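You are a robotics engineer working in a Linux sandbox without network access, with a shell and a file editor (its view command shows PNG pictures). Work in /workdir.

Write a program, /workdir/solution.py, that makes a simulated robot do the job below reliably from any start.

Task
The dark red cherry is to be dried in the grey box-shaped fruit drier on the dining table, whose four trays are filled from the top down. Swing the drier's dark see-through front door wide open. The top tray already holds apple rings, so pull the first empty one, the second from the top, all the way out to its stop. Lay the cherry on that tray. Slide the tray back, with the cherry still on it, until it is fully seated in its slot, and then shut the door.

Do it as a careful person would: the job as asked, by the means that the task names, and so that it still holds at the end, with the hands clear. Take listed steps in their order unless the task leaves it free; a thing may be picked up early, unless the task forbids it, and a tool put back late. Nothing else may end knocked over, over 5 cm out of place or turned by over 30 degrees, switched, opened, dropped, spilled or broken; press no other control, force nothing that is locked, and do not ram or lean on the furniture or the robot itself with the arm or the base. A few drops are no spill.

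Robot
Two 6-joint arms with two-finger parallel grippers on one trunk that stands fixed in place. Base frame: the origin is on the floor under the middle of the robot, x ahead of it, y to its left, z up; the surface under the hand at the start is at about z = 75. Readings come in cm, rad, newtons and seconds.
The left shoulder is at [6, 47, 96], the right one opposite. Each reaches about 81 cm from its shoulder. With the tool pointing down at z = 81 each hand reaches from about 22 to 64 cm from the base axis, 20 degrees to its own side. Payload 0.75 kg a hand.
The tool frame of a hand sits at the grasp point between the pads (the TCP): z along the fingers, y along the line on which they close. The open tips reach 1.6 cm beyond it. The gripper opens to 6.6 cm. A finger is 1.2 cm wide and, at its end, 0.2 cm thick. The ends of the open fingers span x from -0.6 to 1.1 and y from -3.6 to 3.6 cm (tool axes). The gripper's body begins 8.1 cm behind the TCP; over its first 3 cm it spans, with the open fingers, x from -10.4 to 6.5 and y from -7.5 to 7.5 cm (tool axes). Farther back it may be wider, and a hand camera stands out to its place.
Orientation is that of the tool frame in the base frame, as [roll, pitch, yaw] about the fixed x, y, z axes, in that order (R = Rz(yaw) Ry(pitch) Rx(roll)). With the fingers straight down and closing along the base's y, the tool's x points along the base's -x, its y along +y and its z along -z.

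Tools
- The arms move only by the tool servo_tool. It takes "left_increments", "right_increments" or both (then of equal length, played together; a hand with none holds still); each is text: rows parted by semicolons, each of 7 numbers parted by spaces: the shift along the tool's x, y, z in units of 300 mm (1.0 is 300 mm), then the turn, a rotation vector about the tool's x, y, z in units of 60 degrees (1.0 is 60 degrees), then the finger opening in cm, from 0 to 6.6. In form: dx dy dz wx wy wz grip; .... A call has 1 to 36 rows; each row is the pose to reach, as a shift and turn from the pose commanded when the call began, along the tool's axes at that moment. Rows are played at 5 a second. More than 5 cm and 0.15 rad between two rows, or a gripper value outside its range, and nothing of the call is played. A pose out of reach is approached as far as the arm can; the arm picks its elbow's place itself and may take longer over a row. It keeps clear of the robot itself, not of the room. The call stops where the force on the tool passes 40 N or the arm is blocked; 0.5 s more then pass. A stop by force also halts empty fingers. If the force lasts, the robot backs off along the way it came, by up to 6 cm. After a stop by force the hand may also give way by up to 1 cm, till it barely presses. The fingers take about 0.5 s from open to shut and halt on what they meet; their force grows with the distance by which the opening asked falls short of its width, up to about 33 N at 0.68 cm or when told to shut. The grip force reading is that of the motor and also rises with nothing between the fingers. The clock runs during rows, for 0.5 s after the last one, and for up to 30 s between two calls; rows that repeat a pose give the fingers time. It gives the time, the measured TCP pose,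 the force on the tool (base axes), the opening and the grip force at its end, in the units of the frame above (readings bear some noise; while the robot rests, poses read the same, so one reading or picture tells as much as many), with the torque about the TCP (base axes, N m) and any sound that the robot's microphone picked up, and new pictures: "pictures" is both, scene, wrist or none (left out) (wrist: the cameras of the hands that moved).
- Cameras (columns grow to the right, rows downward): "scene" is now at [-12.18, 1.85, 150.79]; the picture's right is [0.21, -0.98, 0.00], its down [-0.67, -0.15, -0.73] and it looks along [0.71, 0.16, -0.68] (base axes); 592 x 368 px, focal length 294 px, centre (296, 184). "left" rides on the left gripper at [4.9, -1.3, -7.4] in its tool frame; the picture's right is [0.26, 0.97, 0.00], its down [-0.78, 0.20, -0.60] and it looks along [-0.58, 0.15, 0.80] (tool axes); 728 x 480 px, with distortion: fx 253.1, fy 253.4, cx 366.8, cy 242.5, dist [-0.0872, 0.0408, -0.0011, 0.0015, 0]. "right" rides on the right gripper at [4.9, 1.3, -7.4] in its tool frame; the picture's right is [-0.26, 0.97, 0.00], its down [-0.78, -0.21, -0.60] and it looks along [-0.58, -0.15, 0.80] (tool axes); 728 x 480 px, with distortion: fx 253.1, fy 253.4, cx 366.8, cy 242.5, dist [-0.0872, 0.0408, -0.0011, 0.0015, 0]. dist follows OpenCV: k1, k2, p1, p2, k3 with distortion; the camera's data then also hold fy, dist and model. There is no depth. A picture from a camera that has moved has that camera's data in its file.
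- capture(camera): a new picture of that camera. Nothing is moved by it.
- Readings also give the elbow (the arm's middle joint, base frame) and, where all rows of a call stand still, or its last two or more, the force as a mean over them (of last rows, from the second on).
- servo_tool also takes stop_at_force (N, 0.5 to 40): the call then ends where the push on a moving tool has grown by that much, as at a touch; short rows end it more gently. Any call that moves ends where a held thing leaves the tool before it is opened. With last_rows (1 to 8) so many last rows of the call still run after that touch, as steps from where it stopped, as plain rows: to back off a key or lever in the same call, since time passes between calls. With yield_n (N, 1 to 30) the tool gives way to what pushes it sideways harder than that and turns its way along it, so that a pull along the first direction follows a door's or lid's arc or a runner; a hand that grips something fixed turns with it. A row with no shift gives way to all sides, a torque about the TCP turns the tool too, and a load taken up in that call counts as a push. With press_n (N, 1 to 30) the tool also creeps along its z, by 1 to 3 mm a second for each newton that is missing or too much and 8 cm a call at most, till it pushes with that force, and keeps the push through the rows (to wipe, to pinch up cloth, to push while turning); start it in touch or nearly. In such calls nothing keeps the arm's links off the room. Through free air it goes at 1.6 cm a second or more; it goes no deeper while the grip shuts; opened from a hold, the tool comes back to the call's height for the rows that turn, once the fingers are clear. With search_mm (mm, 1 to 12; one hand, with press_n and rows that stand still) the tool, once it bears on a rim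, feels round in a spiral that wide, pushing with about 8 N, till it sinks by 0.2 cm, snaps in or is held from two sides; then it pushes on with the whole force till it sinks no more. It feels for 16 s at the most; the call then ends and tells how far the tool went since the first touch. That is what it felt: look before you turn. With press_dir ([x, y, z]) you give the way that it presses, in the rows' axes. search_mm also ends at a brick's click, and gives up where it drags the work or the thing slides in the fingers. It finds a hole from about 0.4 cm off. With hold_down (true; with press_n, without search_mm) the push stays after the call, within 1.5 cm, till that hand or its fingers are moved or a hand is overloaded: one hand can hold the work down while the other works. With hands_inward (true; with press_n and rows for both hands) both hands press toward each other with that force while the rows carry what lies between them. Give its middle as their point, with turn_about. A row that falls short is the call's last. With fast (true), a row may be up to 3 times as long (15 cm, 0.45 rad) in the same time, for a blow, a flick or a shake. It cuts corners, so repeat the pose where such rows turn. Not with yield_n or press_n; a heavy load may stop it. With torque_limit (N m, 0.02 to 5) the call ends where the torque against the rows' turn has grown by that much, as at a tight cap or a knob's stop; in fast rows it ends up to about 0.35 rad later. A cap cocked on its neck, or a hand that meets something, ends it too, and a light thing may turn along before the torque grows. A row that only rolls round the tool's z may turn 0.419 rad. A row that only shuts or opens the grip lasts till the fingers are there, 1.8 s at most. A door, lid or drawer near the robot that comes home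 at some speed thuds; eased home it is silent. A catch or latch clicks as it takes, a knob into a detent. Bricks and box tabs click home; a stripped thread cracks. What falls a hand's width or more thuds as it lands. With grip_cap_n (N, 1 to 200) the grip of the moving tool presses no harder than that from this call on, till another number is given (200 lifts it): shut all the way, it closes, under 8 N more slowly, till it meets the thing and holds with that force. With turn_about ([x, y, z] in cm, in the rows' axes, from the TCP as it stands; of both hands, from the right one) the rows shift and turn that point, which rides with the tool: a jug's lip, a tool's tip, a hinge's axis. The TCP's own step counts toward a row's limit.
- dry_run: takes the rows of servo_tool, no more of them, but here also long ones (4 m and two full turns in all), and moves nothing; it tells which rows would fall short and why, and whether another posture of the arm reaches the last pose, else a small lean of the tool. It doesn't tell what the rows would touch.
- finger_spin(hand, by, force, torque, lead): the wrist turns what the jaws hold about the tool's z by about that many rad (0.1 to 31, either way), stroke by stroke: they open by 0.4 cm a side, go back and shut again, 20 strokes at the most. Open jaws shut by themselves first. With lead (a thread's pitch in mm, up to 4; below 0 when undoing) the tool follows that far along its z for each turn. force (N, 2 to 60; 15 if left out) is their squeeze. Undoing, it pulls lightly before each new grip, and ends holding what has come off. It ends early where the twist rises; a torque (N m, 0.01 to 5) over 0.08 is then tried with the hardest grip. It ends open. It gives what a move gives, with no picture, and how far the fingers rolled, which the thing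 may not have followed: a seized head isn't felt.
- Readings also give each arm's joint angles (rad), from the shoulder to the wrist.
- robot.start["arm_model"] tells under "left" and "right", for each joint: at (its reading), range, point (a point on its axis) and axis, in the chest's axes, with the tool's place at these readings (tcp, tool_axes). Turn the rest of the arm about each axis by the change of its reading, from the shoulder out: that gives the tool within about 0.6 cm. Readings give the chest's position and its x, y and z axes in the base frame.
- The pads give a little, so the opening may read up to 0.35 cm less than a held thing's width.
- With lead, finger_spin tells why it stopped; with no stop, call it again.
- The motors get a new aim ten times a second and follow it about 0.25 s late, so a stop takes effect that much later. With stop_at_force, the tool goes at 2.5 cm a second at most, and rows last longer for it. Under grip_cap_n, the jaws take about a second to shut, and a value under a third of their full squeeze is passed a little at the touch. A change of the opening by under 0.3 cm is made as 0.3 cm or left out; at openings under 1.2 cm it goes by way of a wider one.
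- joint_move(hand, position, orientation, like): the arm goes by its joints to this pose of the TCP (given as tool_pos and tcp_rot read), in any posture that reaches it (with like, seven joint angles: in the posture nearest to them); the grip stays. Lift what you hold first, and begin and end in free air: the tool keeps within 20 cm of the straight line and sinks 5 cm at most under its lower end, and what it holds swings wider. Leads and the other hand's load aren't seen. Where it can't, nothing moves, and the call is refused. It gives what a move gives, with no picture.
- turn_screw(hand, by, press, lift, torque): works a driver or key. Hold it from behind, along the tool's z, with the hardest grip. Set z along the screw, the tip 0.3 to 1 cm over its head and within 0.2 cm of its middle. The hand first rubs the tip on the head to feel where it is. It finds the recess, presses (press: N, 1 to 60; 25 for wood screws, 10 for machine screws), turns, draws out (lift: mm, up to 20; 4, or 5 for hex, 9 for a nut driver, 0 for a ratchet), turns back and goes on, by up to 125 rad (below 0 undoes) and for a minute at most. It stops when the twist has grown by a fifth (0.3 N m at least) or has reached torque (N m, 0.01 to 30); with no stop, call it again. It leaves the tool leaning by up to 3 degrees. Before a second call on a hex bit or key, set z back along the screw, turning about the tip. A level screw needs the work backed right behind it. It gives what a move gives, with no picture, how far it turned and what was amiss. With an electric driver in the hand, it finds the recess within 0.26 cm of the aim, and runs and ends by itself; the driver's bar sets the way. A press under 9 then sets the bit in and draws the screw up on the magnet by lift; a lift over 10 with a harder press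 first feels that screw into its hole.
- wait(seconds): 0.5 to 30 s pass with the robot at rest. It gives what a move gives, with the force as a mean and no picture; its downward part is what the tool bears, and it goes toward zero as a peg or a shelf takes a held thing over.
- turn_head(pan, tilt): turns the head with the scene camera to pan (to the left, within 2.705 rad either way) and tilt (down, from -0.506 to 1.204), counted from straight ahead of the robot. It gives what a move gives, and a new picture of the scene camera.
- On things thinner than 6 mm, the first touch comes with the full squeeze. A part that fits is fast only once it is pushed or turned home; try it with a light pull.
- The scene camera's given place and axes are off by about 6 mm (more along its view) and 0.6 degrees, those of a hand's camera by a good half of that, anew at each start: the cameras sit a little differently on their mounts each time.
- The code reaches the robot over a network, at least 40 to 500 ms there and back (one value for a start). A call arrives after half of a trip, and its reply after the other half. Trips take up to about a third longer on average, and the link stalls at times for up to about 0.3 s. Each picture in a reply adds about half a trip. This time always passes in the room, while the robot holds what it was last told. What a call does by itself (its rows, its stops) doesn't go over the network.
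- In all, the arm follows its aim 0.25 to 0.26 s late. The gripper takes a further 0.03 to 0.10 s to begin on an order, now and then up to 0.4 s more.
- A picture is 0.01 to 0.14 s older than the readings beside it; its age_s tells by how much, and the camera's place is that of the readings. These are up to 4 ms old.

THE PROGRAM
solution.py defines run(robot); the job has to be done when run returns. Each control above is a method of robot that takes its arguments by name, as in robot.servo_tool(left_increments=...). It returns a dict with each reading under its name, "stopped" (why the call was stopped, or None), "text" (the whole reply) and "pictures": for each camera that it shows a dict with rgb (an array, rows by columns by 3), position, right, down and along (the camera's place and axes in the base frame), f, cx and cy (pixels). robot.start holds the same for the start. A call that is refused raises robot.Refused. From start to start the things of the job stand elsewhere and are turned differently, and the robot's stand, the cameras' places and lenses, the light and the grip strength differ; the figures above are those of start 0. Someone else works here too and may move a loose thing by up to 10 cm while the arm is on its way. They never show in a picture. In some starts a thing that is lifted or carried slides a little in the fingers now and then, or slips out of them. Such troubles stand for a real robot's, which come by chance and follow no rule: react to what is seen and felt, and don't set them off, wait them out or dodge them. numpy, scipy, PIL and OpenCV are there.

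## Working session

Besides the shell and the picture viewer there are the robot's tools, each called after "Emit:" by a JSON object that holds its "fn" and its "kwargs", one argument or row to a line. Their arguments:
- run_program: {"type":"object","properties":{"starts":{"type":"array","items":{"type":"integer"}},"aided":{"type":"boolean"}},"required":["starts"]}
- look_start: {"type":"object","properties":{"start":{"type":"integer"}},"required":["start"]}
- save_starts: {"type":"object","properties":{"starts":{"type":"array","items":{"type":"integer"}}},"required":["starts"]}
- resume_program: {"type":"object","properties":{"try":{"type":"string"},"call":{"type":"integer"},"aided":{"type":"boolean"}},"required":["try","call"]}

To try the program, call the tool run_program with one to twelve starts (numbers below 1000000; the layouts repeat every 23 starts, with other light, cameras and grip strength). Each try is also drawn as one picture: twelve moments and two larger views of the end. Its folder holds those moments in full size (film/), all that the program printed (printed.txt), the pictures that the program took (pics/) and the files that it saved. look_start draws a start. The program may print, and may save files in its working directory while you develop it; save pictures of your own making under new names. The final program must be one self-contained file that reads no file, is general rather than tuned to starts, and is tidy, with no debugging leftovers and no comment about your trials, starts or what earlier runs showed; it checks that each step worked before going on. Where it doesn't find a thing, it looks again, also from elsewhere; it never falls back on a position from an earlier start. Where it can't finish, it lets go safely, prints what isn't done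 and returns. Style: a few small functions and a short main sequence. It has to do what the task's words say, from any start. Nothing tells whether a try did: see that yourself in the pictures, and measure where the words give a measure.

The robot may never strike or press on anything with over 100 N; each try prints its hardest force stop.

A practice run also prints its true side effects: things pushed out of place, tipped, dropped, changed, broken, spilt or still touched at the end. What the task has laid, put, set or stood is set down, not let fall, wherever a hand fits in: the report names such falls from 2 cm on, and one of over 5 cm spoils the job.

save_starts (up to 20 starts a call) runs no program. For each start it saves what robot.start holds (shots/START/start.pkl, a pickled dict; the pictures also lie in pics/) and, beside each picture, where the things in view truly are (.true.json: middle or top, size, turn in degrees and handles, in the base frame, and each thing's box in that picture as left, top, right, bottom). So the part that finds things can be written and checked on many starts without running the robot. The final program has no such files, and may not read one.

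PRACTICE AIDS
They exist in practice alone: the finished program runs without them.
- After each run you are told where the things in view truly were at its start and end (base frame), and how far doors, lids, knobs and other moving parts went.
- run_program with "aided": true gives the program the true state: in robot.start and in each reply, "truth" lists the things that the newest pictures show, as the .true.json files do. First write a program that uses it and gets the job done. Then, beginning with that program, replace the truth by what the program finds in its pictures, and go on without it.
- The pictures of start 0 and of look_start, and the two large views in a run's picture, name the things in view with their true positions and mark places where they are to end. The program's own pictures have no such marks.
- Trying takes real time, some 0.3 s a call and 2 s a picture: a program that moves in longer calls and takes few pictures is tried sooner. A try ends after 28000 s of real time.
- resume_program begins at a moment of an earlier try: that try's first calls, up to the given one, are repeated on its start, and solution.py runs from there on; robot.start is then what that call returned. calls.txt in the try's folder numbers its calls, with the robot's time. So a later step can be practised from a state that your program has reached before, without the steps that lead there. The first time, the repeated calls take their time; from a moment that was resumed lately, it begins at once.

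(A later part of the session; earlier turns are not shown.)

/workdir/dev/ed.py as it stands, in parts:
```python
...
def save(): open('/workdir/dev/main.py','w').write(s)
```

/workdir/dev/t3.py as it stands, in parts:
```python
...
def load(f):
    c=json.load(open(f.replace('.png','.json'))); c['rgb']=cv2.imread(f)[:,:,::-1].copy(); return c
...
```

Emit:
{"fn": "run_program", "kwargs": {
  "starts": [2300,2301,2302,2303,2304,2305,2306,2307,2308,2309,2310,2311]
}}

```text
start 2300: the program ran to its end; ended at 298 s after 114 calls; force stops 0; side effects: none; picture: runs/025_start2300/film.png
truly, at the start (base frame, cm): fruit drier door middle [58.3, 2.8, 91.2], turned to 0.2 degrees (shut 0.0, open 110.0); cherry middle [50.1, -0.6, 76.0], turned 108.0 degrees; raclette cheese slice middle [47.0, -23.0, 77.7], turned -48.0 degrees; raclette cheese slice middle [47.0, -23.0, 77.1], turned -62.0 degrees; raclette cheese slice middle [47.0, -23.0, 76.5], turned -76.0 degrees; raclette cheese slice middle [47.0, -23.0, 75.9], turned -90.0 degrees; cheese plate middle [47.0, -23.0, 75.9], turned -90.0 degrees; fruit drier heat dial middle [57.0, -6.0, 78.2], turned to 0.0 degrees (shut 0.0, open 200.0); bread roll middle [44.0, -40.5, 77.3]
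truly, at the end (base frame, cm): fruit drier door middle [58.3, 2.8, 91.2], turned to 0.0 degrees (shut 0.0, open 110.0); fruit drier upper tray middle [71.2, 3.0, 91.2], slid to 0.0 (shut 0.0, open 18.0); fruit drier upper tray top [73.0, 3.0, 91.3], turned 90.0 degrees; bread roll middle [44.0, -40.5, 77.3]; fork middle [47.0, 35.5, 75.1], turned -90.0 degrees; raclette cheese slice middle [47.0, -23.0, 77.7], turned -48.0 degrees; fork middle [46.0, -49.5, 75.1], turned -90.0 degrees; raclette cheese slice middle [47.0, -23.0, 77.1], turned -62.0 degrees; raclette cheese slice middle [47.0, -23.0, 76.5], turned -76.0 degrees; bread roll middle [55.0, -40.5, 77.3]; raclette cheese slice middle [47.0, -23.0, 75.9], turned -90.0 degrees; cheese plate middle [47.0, -23.0, 75.9], turned -90.0 degrees
truly, parts that move: fruit drier door turns from 0 (shut) to 110 (open) degrees: 0.2 at the start, -0 to 109.9 on the way, 0 at the end; fruit drier heat dial turns from 0 (shut) to 200 (open) degrees: 0 at the start, 0 to 0 on the way, 0 at the end; pepper mill head turns from 0 (shut) to 360 (open) degrees: -0 at the start, -0 to -0 on the way, -0 at the end; fruit drier upper tray slides from 0 (shut) to 180 (open) mm: 0.4 at the start, -0 to 180 on the way, 0 at the end; fruit drier top tray slides from 0 (shut) to 180 (open) mm: 0.5 at the start, 0.5 to 0.5 on the way, 0.5 at the end; fruit drier lower tray slides from 0 (shut) to 180 (open) mm: 0.2 at the start, 0.2 to 0.2 on the way, 0.2 at the end; fruit drier bottom tray slides from 0 (shut) to 180 (open) mm: 0 at the start, 0 to 0 on the way, 0 at the end
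Done: the cherry is on the second tray, and tray and door are shut.

start 2301: the program ran to its end; ended at 312 s after 114 calls; force stops 0; side effects: none; picture: runs/025_start2301/film.png
truly, at the start (base frame, cm): fruit drier door middle [53.3, -2.2, 91.2], turned to 0.2 degrees (shut 0.0, open 110.0); cherry middle [31.1, -8.4, 76.0], turned -52.0 degrees; raclette cheese slice middle [42.0, -28.0, 77.7], turned -48.0 degrees; raclette cheese slice middle [42.0, -28.0, 77.1], turned -62.0 degrees; raclette cheese slice middle [42.0, -28.0, 76.5], turned -76.0 degrees; raclette cheese slice middle [42.0, -28.0, 75.9], turned -90.0 degrees; cheese plate middle [42.0, -28.0, 75.9], turned -90.0 degrees; bread roll middle [39.0, -45.5, 77.3]; fruit drier heat dial middle [51.9, -11.0, 78.2], turned to 0.0 degrees (shut 0.0, open 200.0); pepper mill head middle [68.0, -32.0, 88.3], turned to -0.0 degrees (shut 0.0, open 360.0); bread roll middle [50.0, -45.5, 77.3]; pepper mill middle [68.0, -32.0, 80.6], turned -90.0 degrees; fork middle [42.0, 30.5, 75.1], turned -90.0 degrees; fork middle [41.0, -54.5, 75.1], turned -90.0 degrees; wine glass middle [61.0, 27.0, 83.2], turned -90.0 degrees
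truly, at the end (base frame, cm): fruit drier door middle [53.4, -2.2, 91.2], turned to 0.0 degrees (shut 0.0, open 110.0); fruit drier upper tray middle [66.2, -2.0, 91.2], slid to 0.0 (shut 0.0, open 18.0); fruit drier upper tray top [68.0, -2.0, 91.3], turned 90.0 degrees; bread roll middle [39.0, -45.5, 77.3]; raclette cheese slice middle [42.0, -28.0, 77.7], turned -48.0 degrees; raclette cheese slice middle [42.0, -28.0, 77.1], turned -62.0 degrees; raclette cheese slice middle [42.0, -28.0, 76.5], turned -76.0 degrees; raclette cheese slice middle [42.0, -28.0, 75.9], turned -90.0 degrees; cheese plate middle [42.0, -28.0, 75.9], turned -90.0 degrees; fork middle [42.0, 30.5, 75.1], turned -90.0 degrees; bread roll middle [50.0, -45.5, 77.3]; fork middle [41.0, -54.5, 75.1], turned -90.0 degrees; wine glass middle [61.0, 27.0, 83.2], turned -90.0 degrees
truly, parts that move: fruit drier door turns from 0 (shut) to 110 (open) degrees: 0.2 at the start, -0 to 106.7 on the way, 0 at the end; fruit drier heat dial turns from 0 (shut) to 200 (open) degrees: 0 at the start, 0 to 0 on the way, 0 at the end; pepper mill head turns from 0 (shut) to 360 (open) degrees: -0 at the start, -0 to -0 on the way, -0 at the end; fruit drier upper tray slides from 0 (shut) to 180 (open) mm: 0.4 at the start, 0 to 180 on the way, 0 at the end; fruit drier top tray slides from 0 (shut) to 180 (open) mm: 0.5 at the start, -0 to 0.5 on the way, 0 at the end; fruit drier lower tray slides from 0 (shut) to 180 (open) mm: 0.2 at the start, 0.2 to 0.2 on the way, 0.2 at the end; fruit drier bottom tray slides from 0 (shut) to 180 (open) mm: 0 at the start, 0 to 0 on the way, 0 at the end
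Done: the cherry is on the second tray, and tray and door are shut.

start 2302: the program ran to its end; ended at 300 s after 114 calls; force stops 0; side effects: none; picture: runs/025_start2302/film.png
truly, at the start (base frame, cm): fruit drier door middle [58.3, 2.8, 91.2], turned to 0.2 degrees (shut 0.0, open 110.0); cherry middle [41.6, 0.5, 76.0], turned -24.0 degrees; raclette cheese slice middle [47.0, -23.0, 77.7], turned -48.0 degrees; raclette cheese slice middle [47.0, -23.0, 77.1], turned -62.0 degrees; raclette cheese slice middle [47.0, -23.0, 76.5], turned -76.0 degrees; raclette cheese slice middle [47.0, -23.0, 75.9], turned -90.0 degrees; cheese plate middle [47.0, -23.0, 75.9], turned -90.0 degrees
truly, at the end (base frame, cm): fruit drier door middle [58.3, 2.9, 91.2], turned to 0.0 degrees (shut 0.0, open 110.0); fruit drier upper tray middle [71.1, 3.1, 91.2], slid to 0.0 (shut 0.0, open 18.0); fruit drier upper tray top [72.9, 3.0, 91.3], turned 90.0 degrees; bread roll middle [44.0, -40.5, 77.3]; fork middle [47.0, 35.5, 75.1], turned -90.0 degrees; fork middle [46.0, -49.5, 75.1], turned -90.0 degrees; raclette cheese slice middle [47.0, -23.0, 77.7], turned -48.0 degrees; raclette cheese slice middle [47.0, -23.0, 77.1], turned -62.0 degrees; bread roll middle [55.0, -40.5, 77.3]; raclette cheese slice middle [47.0, -23.0, 76.5], turned -76.0 degrees; raclette cheese slice middle [47.0, -23.0, 75.9], turned -90.0 degrees; cheese plate middle [47.0, -23.0, 75.9], turned -90.0 degrees
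truly, parts that move: fruit drier door turns from 0 (shut) to 110 (open) degrees: 0.2 at the start, -0 to 107.9 on the way, 0 at the end; fruit drier heat dial turns from 0 (shut) to 200 (open) degrees: 0 at the start, 0 to 0 on the way, 0 at the end; pepper mill head turns from 0 (shut) to 360 (open) degrees: -0 at the start, -0 to -0 on the way, -0 at the end; fruit drier upper tray slides from 0 (shut) to 180 (open) mm: 0.4 at the start, -0 to 180 on the way, 0 at the end; fruit drier top tray slides from 0 (shut) to 180 (open) mm: 0.5 at the start, -0 to 0.5 on the way, 0 at the end; fruit drier lower tray slides from 0 (shut) to 180 (open) mm: 0.2 at the start, 0.2 to 0.2 on the way, 0.2 at the end; fruit drier bottom tray slides from 0 (shut) to 180 (open) mm: 0 at the start, 0 to 0 on the way, 0 at the end
Done: the cherry is on the second tray, and tray and door are shut.

start 2303: the program ran to its end; ended at 279 s after 111 calls; force stops 0; side effects: none; picture: runs/025_start2303/film.png
truly, at the start (base frame, cm): fruit drier door middle [63.3, 7.8, 91.2], turned to 0.2 degrees (shut 0.0, open 110.0); cherry middle [36.7, -10.8, 76.0], turned -55.0 degrees; intercom call button middle [33.0, 86.8, 133.8], slid to -0.0 (shut 0.0, open 0.2); hall door lever middle [2.9, 81.6, 102.1], turned to -0.0 degrees (shut 0.0, open 40.0); raclette cheese slice middle [52.0, -18.0, 77.7], turned -48.0 degrees; raclette cheese slice middle [52.0, -18.0, 77.1], turned -62.0 degrees; raclette cheese slice middle [52.0, -18.0, 76.5], turned -76.0 degrees; raclette cheese slice middle [52.0, -18.0, 75.9], turned -90.0 degrees; cheese plate middle [52.0, -18.0, 75.9], turned -90.0 degrees
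truly, at the end (base frame, cm): fruit drier door middle [63.3, 7.8, 91.2], turned to 0.0 degrees (shut 0.0, open 110.0); fruit drier upper tray middle [76.1, 8.0, 91.2], slid to 0.0 (shut 0.0, open 18.0); fruit drier upper tray top [77.9, 8.0, 91.3], turned 90.0 degrees; bread roll middle [49.0, -35.5, 77.3]; fork middle [51.0, -44.5, 75.1], turned -90.0 degrees; fork middle [52.0, 40.5, 75.1], turned -90.0 degrees
truly, parts that move: fruit drier door turns from 0 (shut) to 110 (open) degrees: 0.2 at the start, -0 to 107.9 on the way, 0 at the end; intercom call button slides from 0 (shut) to 2 (open) mm: -0 at the start, -0 to -0 on the way, -0 at the end; hall door lever turns from 0 (shut) to 40 (open) degrees: -0 at the start, -0 to -0 on the way, -0 at the end; fruit drier heat dial turns from 0 (shut) to 200 (open) degrees: 0 at the start, 0 to 0 on the way, 0 at the end; pepper mill head turns from 0 (shut) to 360 (open) degrees: -0 at the start, -0 to -0 on the way, -0 at the end; fruit drier upper tray slides from 0 (shut) to 180 (open) mm: 0.4 at the start, -0 to 180 on the way, 0 at the end; fruit drier top tray slides from 0 (shut) to 180 (open) mm: 0.5 at the start, 0.5 to 0.5 on the way, 0.5 at the end; fruit drier lower tray slides from 0 (shut) to 180 (open) mm: 0.2 at the start, 0.2 to 0.2 on the way, 0.2 at the end
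Done: the cherry is on the second tray, and tray and door are shut.

start 2304: the program ran to its end; ended at 310 s after 118 calls; force stops 1, the hardest at 40 N; side effects: none; picture: runs/025_start2304/film.png
truly, at the start (base frame, cm): fruit drier door middle [58.3, -2.2, 91.2], turned to 0.2 degrees (shut 0.0, open 110.0); cherry middle [49.0, -6.8, 76.0], turned -125.0 degrees; raclette cheese slice middle [47.0, -28.0, 77.7], turned -48.0 degrees; raclette cheese slice middle [47.0, -28.0, 77.1], turned -62.0 degrees; raclette cheese slice middle [47.0, -28.0, 76.5], turned -76.0 degrees; raclette cheese slice middle [47.0, -28.0, 75.9], turned -90.0 degrees; cheese plate middle [47.0, -28.0, 75.9], turned -90.0 degrees; fruit drier heat dial middle [56.9, -11.0, 78.2], turned to 0.0 degrees (shut 0.0, open 200.0); fork middle [47.0, 30.5, 75.1], turned -90.0 degrees
truly, at the end (base frame, cm): fruit drier door middle [58.3, -2.2, 91.2], turned to 0.0 degrees (shut 0.0, open 110.0); fruit drier upper tray middle [71.1, -2.0, 91.2], slid to 0.0 (shut 0.0, open 18.0); fruit drier upper tray top [72.9, -2.0, 91.3], turned 90.0 degrees; bread roll middle [44.0, -45.5, 77.3]; raclette cheese slice middle [47.0, -28.0, 77.7], turned -48.0 degrees; raclette cheese slice middle [47.0, -28.0, 77.1], turned -62.0 degrees; raclette cheese slice middle [47.0, -28.0, 76.5], turned -76.0 degrees; raclette cheese slice middle [47.0, -28.0, 75.9], turned -90.0 degrees; cheese plate middle [47.0, -28.0, 75.9], turned -90.0 degrees; fork middle [47.0, 30.5, 75.1], turned -90.0 degrees; bread roll middle [55.0, -45.5, 77.3]; fork middle [46.0, -54.5, 75.1], turned -90.0 degrees
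truly, parts that move: fruit drier door turns from 0 (shut) to 110 (open) degrees: 0.2 at the start, -0 to 106.7 on the way, 0 at the end; fruit drier heat dial turns from 0 (shut) to 200 (open) degrees: 0 at the start, 0 to 0 on the way, 0 at the end; pepper mill head turns from 0 (shut) to 360 (open) degrees: -0 at the start, -0 to -0 on the way, -0 at the end; fruit drier upper tray slides from 0 (shut) to 180 (open) mm: 0.4 at the start, -0 to 180 on the way, 0 at the end; fruit drier top tray slides from 0 (shut) to 180 (open) mm: 0.5 at the start, -0 to 0.5 on the way, 0 at the end; fruit drier lower tray slides from 0 (shut) to 180 (open) mm: 0.2 at the start, 0.2 to 0.2 on the way, 0.2 at the end; fruit drier bottom tray slides from 0 (shut) to 180 (open) mm: 0 at the start, 0 to 0 on the way, 0 at the end; intercom call button slides from 0 (shut) to 2 (open) mm: -0 at the start, -0 to -0 on the way, -0 at the end
Done: the cherry is on the second tray, and tray and door are shut.

start 2305: the program ran to its end; ended at 298 s after 113 calls; force stops 0; side effects: none; picture: runs/025_start2305/film.png
truly, at the start (base frame, cm): fruit drier door middle [53.3, 7.8, 91.2], turned to 0.2 degrees (shut 0.0, open 110.0); cherry middle [38.4, -2.2, 76.0], turned 15.0 degrees; raclette cheese slice middle [42.0, -18.0, 77.7], turned -48.0 degrees; raclette cheese slice middle [42.0, -18.0, 77.1], turned -62.0 degrees; raclette cheese slice middle [42.0, -18.0, 76.5], turned -76.0 degrees; raclette cheese slice middle [42.0, -18.0, 75.9], turned -90.0 degrees; cheese plate middle [42.0, -18.0, 75.9], turned -90.0 degrees; fruit drier heat dial middle [51.9, -1.0, 78.2], turned to 0.0 degrees (shut 0.0, open 200.0); bread roll middle [39.0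, -35.5, 77.3]
truly, at the end (base frame, cm): fruit drier door middle [53.3, 7.8, 91.2], turned to 0.0 degrees (shut 0.0, open 110.0); fruit drier upper tray middle [66.1, 8.0, 91.2], slid to 0.0 (shut 0.0, open 18.0); fruit drier upper tray top [67.9, 8.0, 91.3], turned 90.0 degrees; bread roll middle [39.0, -35.5, 77.3]; fork middle [42.0, 40.5, 75.1], turned -90.0 degrees; fork middle [41.0, -44.5, 75.1], turned -90.0 degrees; bread roll middle [50.0, -35.5, 77.3]; wine glass middle [61.0, 37.0, 83.2], turned -90.0 degrees; raclette cheese slice middle [42.0, -18.0, 77.7], turned -48.0 degrees; dinner plate middle [41.0, -60.0, 75.9], turned -90.0 degrees; raclette cheese slice middle [42.0, -18.0, 77.1], turned -62.0 degrees; raclette cheese slice middle [42.0, -18.0, 76.5], turned -76.0 degrees; raclette cheese slice middle [42.0, -18.0, 75.9], turned -90.0 degrees; cheese plate middle [42.0, -18.0, 75.9], turned -90.0 degrees
truly, parts that move: fruit drier door turns from 0 (shut) to 110 (open) degrees: 0.2 at the start, 0 to 110 on the way, 0 at the end; fruit drier heat dial turns from 0 (shut) to 200 (open) degrees: 0 at the start, 0 to 0 on the way, 0 at the end; pepper mill head turns from 0 (shut) to 360 (open) degrees: -0 at the start, -0 to -0 on the way, -0 at the end; fruit drier upper tray slides from 0 (shut) to 180 (open) mm: 0.4 at the start, -0 to 180 on the way, 0 at the end; fruit drier top tray slides from 0 (shut) to 180 (open) mm: 0.5 at the start, 0.5 to 0.6 on the way, 0.6 at the end; fruit drier lower tray slides from 0 (shut) to 180 (open) mm: 0.2 at the start, 0.2 to 0.2 on the way, 0.2 at the end; fruit drier bottom tray slides from 0 (shut) to 180 (open) mm: 0 at the start, 0 to 0 on the way, 0 at the end
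Done: the cherry is on the second tray, and tray and door are shut.

start 2306: the program ran to its end; ended at 310 s after 111 calls; force stops 1, the hardest at 40 N; side effects: none; picture: runs/025_start2306/film.png
truly, at the start (base frame, cm): fruit drier door middle [53.3, -2.2, 91.2], turned to 0.2 degrees (shut 0.0, open 110.0); cherry middle [25.9, -9.6, 76.0], turned -40.0 degrees; raclette cheese slice middle [42.0, -28.0, 77.7], turned -48.0 degrees; raclette cheese slice middle [42.0, -28.0, 77.1], turned -62.0 degrees; raclette cheese slice middle [42.0, -28.0, 76.5], turned -76.0 degrees; raclette cheese slice middle [42.0, -28.0, 75.9], turned -90.0 degrees; cheese plate middle [42.0, -28.0, 75.9], turned -90.0 degrees; fruit drier heat dial middle [52.0, -11.0, 78.2], turned to 0.0 degrees (shut 0.0, open 200.0); bread roll middle [39.0, -45.5, 77.3]
truly, at the end (base frame, cm): fruit drier door middle [53.3, -2.1, 91.2], turned to 0.0 degrees (shut 0.0, open 110.0); fruit drier upper tray middle [66.1, -1.9, 91.2], slid to 0.0 (shut 0.0, open 18.0); fruit drier upper tray top [67.9, -2.0, 91.3], turned 90.0 degrees; bread roll middle [39.0, -45.5, 77.3]; raclette cheese slice middle [42.0, -28.0, 77.7], turned -48.0 degrees; raclette cheese slice middle [42.0, -28.0, 77.1], turned -62.0 degrees; raclette cheese slice middle [42.0, -28.0, 76.5], turned -76.0 degrees; raclette cheese slice middle [42.0, -28.0, 75.9], turned -90.0 degrees; cheese plate middle [42.0, -28.0, 75.9], turned -90.0 degrees; fork middle [42.0, 30.5, 75.1], turned -90.0 degrees; bread roll middle [50.0, -45.5, 77.3]; fork middle [41.0, -54.5, 75.1], turned -90.0 degrees; wine glass middle [61.0, 27.0, 83.2], turned -90.0 degrees
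truly, parts that move: fruit drier door turns from 0 (shut) to 110 (open) degrees: 0.2 at the start, -0 to 109.2 on the way, 0 at the end; fruit drier heat dial turns from 0 (shut) to 200 (open) degrees: 0 at the start, 0 to 0 on the way, 0 at the end; pepper mill head turns from 0 (shut) to 360 (open) degrees: -0 at the start, -0 to -0 on the way, -0 at the end; fruit drier upper tray slides from 0 (shut) to 180 (open) mm: 0.4 at the start, -0 to 180 on the way, 0 at the end; fruit drier top tray slides from 0 (shut) to 180 (open) mm: 0.5 at the start, 0.5 to 0.5 on the way, 0.5 at the end; fruit drier lower tray slides from 0 (shut) to 180 (open) mm: 0.2 at the start, 0.2 to 0.2 on the way, 0.2 at the end; fruit drier bottom tray slides from 0 (shut) to 180 (open) mm: 0 at the start, 0 to 0 on the way, 0 at the end; intercom call button slides from 0 (shut) to 2 (open) mm: -0 at the start, -0 to -0 on the way, -0 at the end
Done: the cherry is on the second tray, and tray and door are shut.

start 2307: the program ran to its end; ended at 295 s after 109 calls; force stops 0; side effects: none; picture: runs/025_start2307/film.png
truly, at the start (base frame, cm): fruit drier door middle [58.3, 2.8, 91.2], turned to 0.2 degrees (shut 0.0, open 110.0); cherry middle [37.3, 3.0, 76.0], turned -14.0 degrees; raclette cheese slice middle [47.0, -23.0, 77.7], turned -48.0 degrees; raclette cheese slice middle [47.0, -23.0, 77.1], turned -62.0 degrees; raclette cheese slice middle [47.0, -23.0, 76.5], turned -76.0 degrees; raclette cheese slice middle [47.0, -23.0, 75.9], turned -90.0 degrees; cheese plate middle [47.0, -23.0, 75.9], turned -90.0 degrees; fruit drier heat dial middle [57.0, -6.0, 78.2], turned to 0.0 degrees (shut 0.0, open 200.0)
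truly, at the end (base frame, cm): fruit drier door middle [58.2, 2.9, 91.2], turned to 0.0 degrees (shut 0.0, open 110.0); fruit drier upper tray middle [71.0, 3.0, 91.2], slid to 0.0 (shut 0.0, open 18.0); fruit drier upper tray top [72.8, 3.0, 91.3], turned 89.0 degrees; bread roll middle [44.0, -40.5, 77.3]; fork middle [47.0, 35.5, 75.1], turned -90.0 degrees; raclette cheese slice middle [47.0, -23.0, 77.7], turned -48.0 degrees; fork middle [46.0, -49.5, 75.1], turned -90.0 degrees; raclette cheese slice middle [47.0, -23.0, 77.1], turned -62.0 degrees; raclette cheese slice middle [47.0, -23.0, 76.5], turned -76.0 degrees; bread roll middle [55.0, -40.5, 77.3]; raclette cheese slice middle [47.0, -23.0, 75.9], turned -90.0 degrees; cheese plate middle [47.0, -23.0, 75.9], turned -90.0 degrees
truly, parts that move: fruit drier door turns from 0 (shut) to 110 (open) degrees: 0.2 at the start, -0 to 107.8 on the way, 0 at the end; fruit drier heat dial turns from 0 (shut) to 200 (open) degrees: 0 at the start, 0 to 0 on the way, 0 at the end; pepper mill head turns from 0 (shut) to 360 (open) degrees: -0 at the start, -0 to -0 on the way, -0 at the end; fruit drier upper tray slides from 0 (shut) to 180 (open) mm: 0.4 at the start, -0 to 180 on the way, 0 at the end; fruit drier top tray slides from 0 (shut) to 180 (open) mm: 0.5 at the start, -0 to 0.5 on the way, 0 at the end; fruit drier lower tray slides from 0 (shut) to 180 (open) mm: 0.2 at the start, 0.2 to 0.2 on the way, 0.2 at the end; fruit drier bottom tray slides from 0 (shut) to 180 (open) mm: 0 at the start, 0 to 0 on the way, 0 at the end
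Done: the cherry is on the second tray, and tray and door are shut.

start 2308: the program ran to its end; ended at 319 s after 111 calls; force stops 0; side effects: none; picture: runs/025_start2308/film.png
truly, at the start (base frame, cm): fruit drier door middle [53.3, -2.2, 91.2], turned to 0.2 degrees (shut 0.0, open 110.0); cherry middle [30.8, -10.8, 76.0], turned 71.0 degrees; raclette cheese slice middle [42.0, -28.0, 77.7], turned -48.0 degrees; raclette cheese slice middle [42.0, -28.0, 77.1], turned -62.0 degrees; raclette cheese slice middle [42.0, -28.0, 76.5], turned -76.0 degrees; raclette cheese slice middle [42.0, -28.0, 75.9], turned -90.0 degrees; cheese plate middle [42.0, -28.0, 75.9], turned -90.0 degrees; fruit drier heat dial middle [52.0, -11.0, 78.2], turned to 0.0 degrees (shut 0.0, open 200.0); bread roll middle [39.0, -45.5, 77.3]; pepper mill head middle [68.0, -32.0, 88.3], turned to -0.0 degrees (shut 0.0, open 360.0); bread roll middle [50.0, -45.5, 77.3]; fork middle [42.0, 30.5, 75.1], turned -90.0 degrees; wine glass middle [61.0, 27.0, 83.2], turned -90.0 degrees; pepper mill middle [68.0, -32.0, 80.6], turned -90.0 degrees
truly, at the end (base frame, cm): fruit drier door middle [53.3, -2.1, 91.2], turned to 0.0 degrees (shut 0.0, open 110.0); fruit drier upper tray middle [66.1, -1.9, 91.2], slid to 0.0 (shut 0.0, open 18.0); fruit drier upper tray top [67.9, -2.0, 91.3], turned 90.0 degrees; bread roll middle [39.0, -45.5, 77.3]; raclette cheese slice middle [42.0, -28.0, 77.7], turned -48.0 degrees; raclette cheese slice middle [42.0, -28.0, 77.1], turned -62.0 degrees; raclette cheese slice middle [42.0, -28.0, 76.5], turned -76.0 degrees; raclette cheese slice middle [42.0, -28.0, 75.9], turned -90.0 degrees; cheese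 plate middle [42.0, -28.0, 75.9], turned -90.0 degrees; fork middle [42.0, 30.5, 75.1], turned -90.0 degrees; bread roll middle [50.0, -45.5, 77.3]; fork middle [41.0, -54.5, 75.1], turned -90.0 degrees; wine glass middle [61.0, 27.0, 83.2], turned -90.0 degrees
truly, parts that move: fruit drier door turns from 0 (shut) to 110 (open) degrees: 0.2 at the start, -0 to 107.8 on the way, 0 at the end; fruit drier heat dial turns from 0 (shut) to 200 (open) degrees: 0 at the start, 0 to 0 on the way, 0 at the end; pepper mill head turns from 0 (shut) to 360 (open) degrees: -0 at the start, -0 to -0 on the way, -0 at the end; fruit drier upper tray slides from 0 (shut) to 180 (open) mm: 0.4 at the start, -0 to 180 on the way, 0 at the end; fruit drier top tray slides from 0 (shut) to 180 (open) mm: 0.5 at the start, 0.3 to 0.5 on the way, 0.3 at the end; fruit drier lower tray slides from 0 (shut) to 180 (open) mm: 0.2 at the start, 0.2 to 0.2 on the way, 0.2 at the end; fruit drier bottom tray slides from 0 (shut) to 180 (open) mm: 0 at the start, 0 to 0 on the way, 0 at the end; intercom call button slides from 0 (shut) to 2 (open) mm: -0 at the start, -0 to -0 on the way, -0 at the end
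Done: the cherry is on the second tray, and tray and door are shut.

start 2309: the program ran to its end; ended at 290 s after 113 calls; force stops 0; side effects: none; picture: runs/025_start2309/film.png
truly, at the start (base frame, cm): fruit drier door middle [53.3, -2.2, 91.2], turned to 0.2 degrees (shut 0.0, open 110.0); cherry middle [25.3, -15.7, 76.0], turned -98.0 degrees; raclette cheese slice middle [42.0, -28.0, 77.7], turned -48.0 degrees; raclette cheese slice middle [42.0, -28.0, 77.1], turned -62.0 degrees; raclette cheese slice middle [42.0, -28.0, 76.5], turned -76.0 degrees; raclette cheese slice middle [42.0, -28.0, 75.9], turned -90.0 degrees; cheese plate middle [42.0, -28.0, 75.9], turned -90.0 degrees; fruit drier heat dial middle [52.0, -11.0, 78.2], turned to 0.0 degrees (shut 0.0, open 200.0)
truly, at the end (base frame, cm): fruit drier door middle [53.2, -2.0, 91.2], turned to 0.0 degrees (shut 0.0, open 110.0); fruit drier upper tray middle [66.1, -1.9, 91.2], slid to 0.0 (shut 0.0, open 18.0); fruit drier upper tray top [67.9, -1.9, 91.3], turned 89.0 degrees; bread roll middle [39.0, -45.5, 77.3]; raclette cheese slice middle [42.0, -28.0, 77.7], turned -48.0 degrees; raclette cheese slice middle [42.0, -28.0, 77.1], turned -62.0 degrees; raclette cheese slice middle [42.0, -28.0, 76.5], turned -76.0 degrees; raclette cheese slice middle [42.0, -28.0, 75.9], turned -90.0 degrees; cheese plate middle [42.0, -28.0, 75.9], turned -90.0 degrees; fork middle [42.0, 30.5, 75.1], turned -90.0 degrees; bread roll middle [50.0, -45.5, 77.3]; fork middle [41.0, -54.5, 75.1], turned -90.0 degrees; wine glass middle [61.0, 27.0, 83.2], turned -90.0 degrees
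truly, parts that move: fruit drier door turns from 0 (shut) to 110 (open) degrees: 0.2 at the start, -0 to 107.3 on the way, 0 at the end; fruit drier heat dial turns from 0 (shut) to 200 (open) degrees: 0 at the start, 0 to 0 on the way, 0 at the end; pepper mill head turns from 0 (shut) to 360 (open) degrees: -0 at the start, -0 to -0 on the way, -0 at the end; fruit drier upper tray slides from 0 (shut) to 180 (open) mm: 0.4 at the start, -0 to 180 on the way, 0 at the end; fruit drier top tray slides from 0 (shut) to 180 (open) mm: 0.5 at the start, 0.5 to 0.5 on the way, 0.5 at the end; fruit drier lower tray slides from 0 (shut) to 180 (open) mm: 0.2 at the start, 0.2 to 0.2 on the way, 0.2 at the end; fruit drier bottom tray slides from 0 (shut) to 180 (open) mm: 0 at the start, 0 to 0 on the way, 0 at the end
Done: the cherry is on the second tray, and tray and door are shut.

start 2310: the program ran to its end; ended at 288 s after 116 calls; force stops 1, the hardest at 40 N; side effects: none; picture: runs/025_start2310/film.png
truly, at the start (base frame, cm): fruit drier door middle [58.3, 2.8, 91.2], turned to 0.2 degrees (shut 0.0, open 110.0); cherry middle [41.5, 2.3, 76.0], turned -3.0 degrees; raclette cheese slice middle [47.0, -23.0, 77.7], turned -48.0 degrees; raclette cheese slice middle [47.0, -23.0, 77.1], turned -62.0 degrees; raclette cheese slice middle [47.0, -23.0, 76.5], turned -76.0 degrees; raclette cheese slice middle [47.0, -23.0, 75.9], turned -90.0 degrees; cheese plate middle [47.0, -23.0, 75.9], turned -90.0 degrees; fruit drier heat dial middle [56.9, -6.0, 78.2], turned to 0.0 degrees (shut 0.0, open 200.0)
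truly, at the end (base frame, cm): fruit drier door middle [58.2, 3.0, 91.2], turned to 0.0 degrees (shut 0.0, open 110.0); fruit drier upper tray middle [71.0, 3.1, 91.2], slid to 0.0 (shut 0.0, open 18.0); fruit drier upper tray top [72.8, 3.0, 91.3], turned 89.0 degrees; bread roll middle [44.0, -40.5, 77.3]; fork middle [47.0, 35.5, 75.1], turned -90.0 degrees; fork middle [46.0, -49.5, 75.1], turned -90.0 degrees; raclette cheese slice middle [47.0, -23.0, 77.7], turned -48.0 degrees; raclette cheese slice middle [47.0, -23.0, 77.1], turned -62.0 degrees; bread roll middle [55.0, -40.5, 77.3]; raclette cheese slice middle [47.0, -23.0, 76.5], turned -76.0 degrees; raclette cheese slice middle [47.0, -23.0, 75.9], turned -90.0 degrees; cheese plate middle [47.0, -23.0, 75.9], turned -90.0 degrees
truly, parts that move: fruit drier door turns from 0 (shut) to 110 (open) degrees: 0.2 at the start, -0 to 109.5 on the way, 0 at the end; fruit drier heat dial turns from 0 (shut) to 200 (open) degrees: 0 at the start, 0 to 0 on the way, 0 at the end; pepper mill head turns from 0 (shut) to 360 (open) degrees: -0 at the start, -0 to -0 on the way, -0 at the end; fruit drier upper tray slides from 0 (shut) to 180 (open) mm: 0.4 at the start, -0 to 180 on the way, 0 at the end; fruit drier top tray slides from 0 (shut) to 180 (open) mm: 0.5 at the start, -0 to 0.5 on the way, 0 at the end; fruit drier lower tray slides from 0 (shut) to 180 (open) mm: 0.2 at the start, 0.2 to 0.2 on the way, 0.2 at the end; fruit drier bottom tray slides from 0 (shut) to 180 (open) mm: 0 at the start, 0 to 0 on the way, 0 at the end
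Done: the cherry is on the second tray, and tray and door are shut.

start 2311: the program ran to its end; ended at 284 s after 109 calls; force stops 0; side effects: none; picture: runs/025_start2311/film.png
truly, at the start (base frame, cm): fruit drier door middle [58.3, 2.8, 91.2], turned to 0.2 degrees (shut 0.0, open 110.0); cherry middle [30.2, -7.3, 76.0], turned 120.0 degrees; raclette cheese slice middle [47.0, -23.0, 77.7], turned -48.0 degrees; raclette cheese slice middle [47.0, -23.0, 77.1], turned -62.0 degrees; raclette cheese slice middle [47.0, -23.0, 76.5], turned -76.0 degrees; raclette cheese slice middle [47.0, -23.0, 75.9], turned -90.0 degrees; cheese plate middle [47.0, -23.0, 75.9], turned -90.0 degrees
truly, at the end (base frame, cm): fruit drier door middle [58.3, 2.9, 91.2], turned to 0.0 degrees (shut 0.0, open 110.0); fruit drier upper tray middle [71.1, 3.0, 91.2], slid to 0.0 (shut 0.0, open 18.0); fruit drier upper tray top [72.9, 3.0, 91.3], turned 90.0 degrees; bread roll middle [44.0, -40.5, 77.3]; fork middle [47.0, 35.5, 75.1], turned -90.0 degrees; raclette cheese slice middle [47.0, -23.0, 77.7], turned -48.0 degrees; fork middle [46.0, -49.5, 75.1], turned -90.0 degrees; raclette cheese slice middle [47.0, -23.0, 77.1], turned -62.0 degrees; raclette cheese slice middle [47.0, -23.0, 76.5], turned -76.0 degrees; bread roll middle [55.0, -40.5, 77.3]; raclette cheese slice middle [47.0, -23.0, 75.9], turned -90.0 degrees; cheese plate middle [47.0, -23.0, 75.9], turned -90.0 degrees
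truly, parts that move: fruit drier door turns from 0 (shut) to 110 (open) degrees: 0.2 at the start, -0 to 109.6 on the way, 0 at the end; fruit drier heat dial turns from 0 (shut) to 200 (open) degrees: 0 at the start, 0 to 0 on the way, 0 at the end; pepper mill head turns from 0 (shut) to 360 (open) degrees: -0 at the start, -0 to -0 on the way, -0 at the end; fruit drier upper tray slides from 0 (shut) to 180 (open) mm: 0.4 at the start, 0 to 180 on the way, 0 at the end; fruit drier top tray slides from 0 (shut) to 180 (open) mm: 0.5 at the start, -0 to 0.5 on the way, 0 at the end; fruit drier lower tray slides from 0 (shut) to 180 (open) mm: 0.2 at the start, 0.2 to 0.2 on the way, 0.2 at the end; fruit drier bottom tray slides from 0 (shut) to 180 (open) mm: 0 at the start, 0 to 0 on the way, 0 at the end
Done: the cherry is on the second tray, and tray and door are shut.
```

```bash
cd /workdir; cp solution.py dev/final_v1.py; ls runs/025_start2300 runs/025_start2300/pics runs/025_start2300/film | head -80; sed -n 70,92p runs/025_start2300/calls.txt | cut -c1-160; grep -il "stop" runs/025_*/calls.txt
```

```text
runs/025_start2300:
calls.txt
film
film.png
pics
printed.txt
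solution.py

runs/025_start2300/film:
00_0s.png
01_19s.png
02_48s.png
03_69s.png
04_82s.png
05_105s.png
06_146s.png
07_176s.png
08_204s.png
09_239s.png
10_261s.png
11_298s.png

runs/025_start2300/pics:
000_left.json
000_left.png
000_right.json
000_right.png
000_scene.json
000_scene.png
004_scene.json
004_scene.png
005_scene.json
005_scene.png
009_right.json
009_right.png
011_right.json
011_right.png
031_scene.json
031_scene.png
041_scene.json
041_scene.png
042_scene.json
042_scene.png
046_right.json
046_right.png
049_right.json
049_right.png
053_right.json
053_right.png
055_right.json
055_right.png
057_right.json
057_right.png
065_scene.json
065_scene.png
069_left.json
069_left.png
071_left.json
071_left.png
090_scene.json
090_scene.png
103_scene.json
103_scene.png
104_scene.json
104_scene.png
123_scene.json
123_scene.png
124_scene.json
124_scene.png
125_scene.json
125_scene.png
126_scene.json
126_scene.png
127_scene.json
127_scene.png
134_scene.json
134_scene.png
142_scene.json
142_scene.png
70 169.8 s servo_tool
71 174.1 s servo_tool
72 175.9 s servo_tool
73 177.6 s servo_tool
74 178.8 s servo_tool
75 179.9 s servo_tool
76 181.0 s servo_tool
77 183.4 s servo_tool
78 184.9 s servo_tool
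79 190.8 s servo_tool
80 191.9 s turn_head
81 193.2 s turn_head
82 200.8 s servo_tool
83 203.7 s servo_tool
84 205.5 s servo_tool
85 207.0 s servo_tool
86 208.5 s servo_tool
87 209.7 s servo_tool
88 210.8 s servo_tool
89 216.9 s servo_tool
90 219.2 s servo_tool
91 220.2 s servo_tool
92 221.5 s servo_tool
```

```bash
cd /workdir; cat > dev/chk.py <<'E'
import sys,glob,json,re,numpy as np
from PIL import Image,ImageDraw
door={0:(58,3),1:(53,-2),2:(58,3),3:(63,8),4:(58,-2),5:(53,8),6:(53,-2),7:(58,3),8:(53,-2),9:(53,-2),10:(58,3),11:(58,3),12:(58,3),13:(53,8),14:(53,8),15:(58,3),16:(53,-2),17:(58,3),18:(53,8),19:(58,3),20:(53,8),21:(53,-2),22:(53,-2)}
ds=sorted(glob.glob(sys.argv[1])); W,H=210,180
sheet=Image.new('RGB',(W*6,H*((len(ds)+1)//2)))
for k,d in enumerate(ds):
    s=int(d.split('start')[1]); x,y=door[s%23]
    P=sorted(glob.glob(d+'/pics/*_scene.png')); n=[int(p.split('/')[-1][:3]) for p in P]
    # last run of >=4 consecutive scene pictures = tray check + table glance; before it the pair with the tray out
    i=max(j for j in range(len(n)-3) if n[j+3]-n[j]==3 and (j==0 or n[j]-n[j-1]>1))
    for c,p in enumerate((P[i-1],P[i],P[-1])):
        j=json.load(open(p[:-3]+'json')); v=np.array([x-8,y,88])-j['position']; z=v@j['along']
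        u,w=j['cx']+j['f']*(v@j['right'])/z,j['cy']+j['f']*(v@j['down'])/z
        im=Image.open(p).crop((int(u-70),int(w-60),int(u+70),int(w+60))).resize((W,H),Image.LANCZOS)
        ImageDraw.Draw(im).text((2,2),f"{s} {p.split('/')[-1][:3]}",fill='cyan')
        sheet.paste(im,((k%2*3+c)*W,k//2*H))
sheet.save(sys.argv[2])
E
python3 dev/chk.py 'runs/025_*' dev/chk25.png
```

```text
(no output)
```

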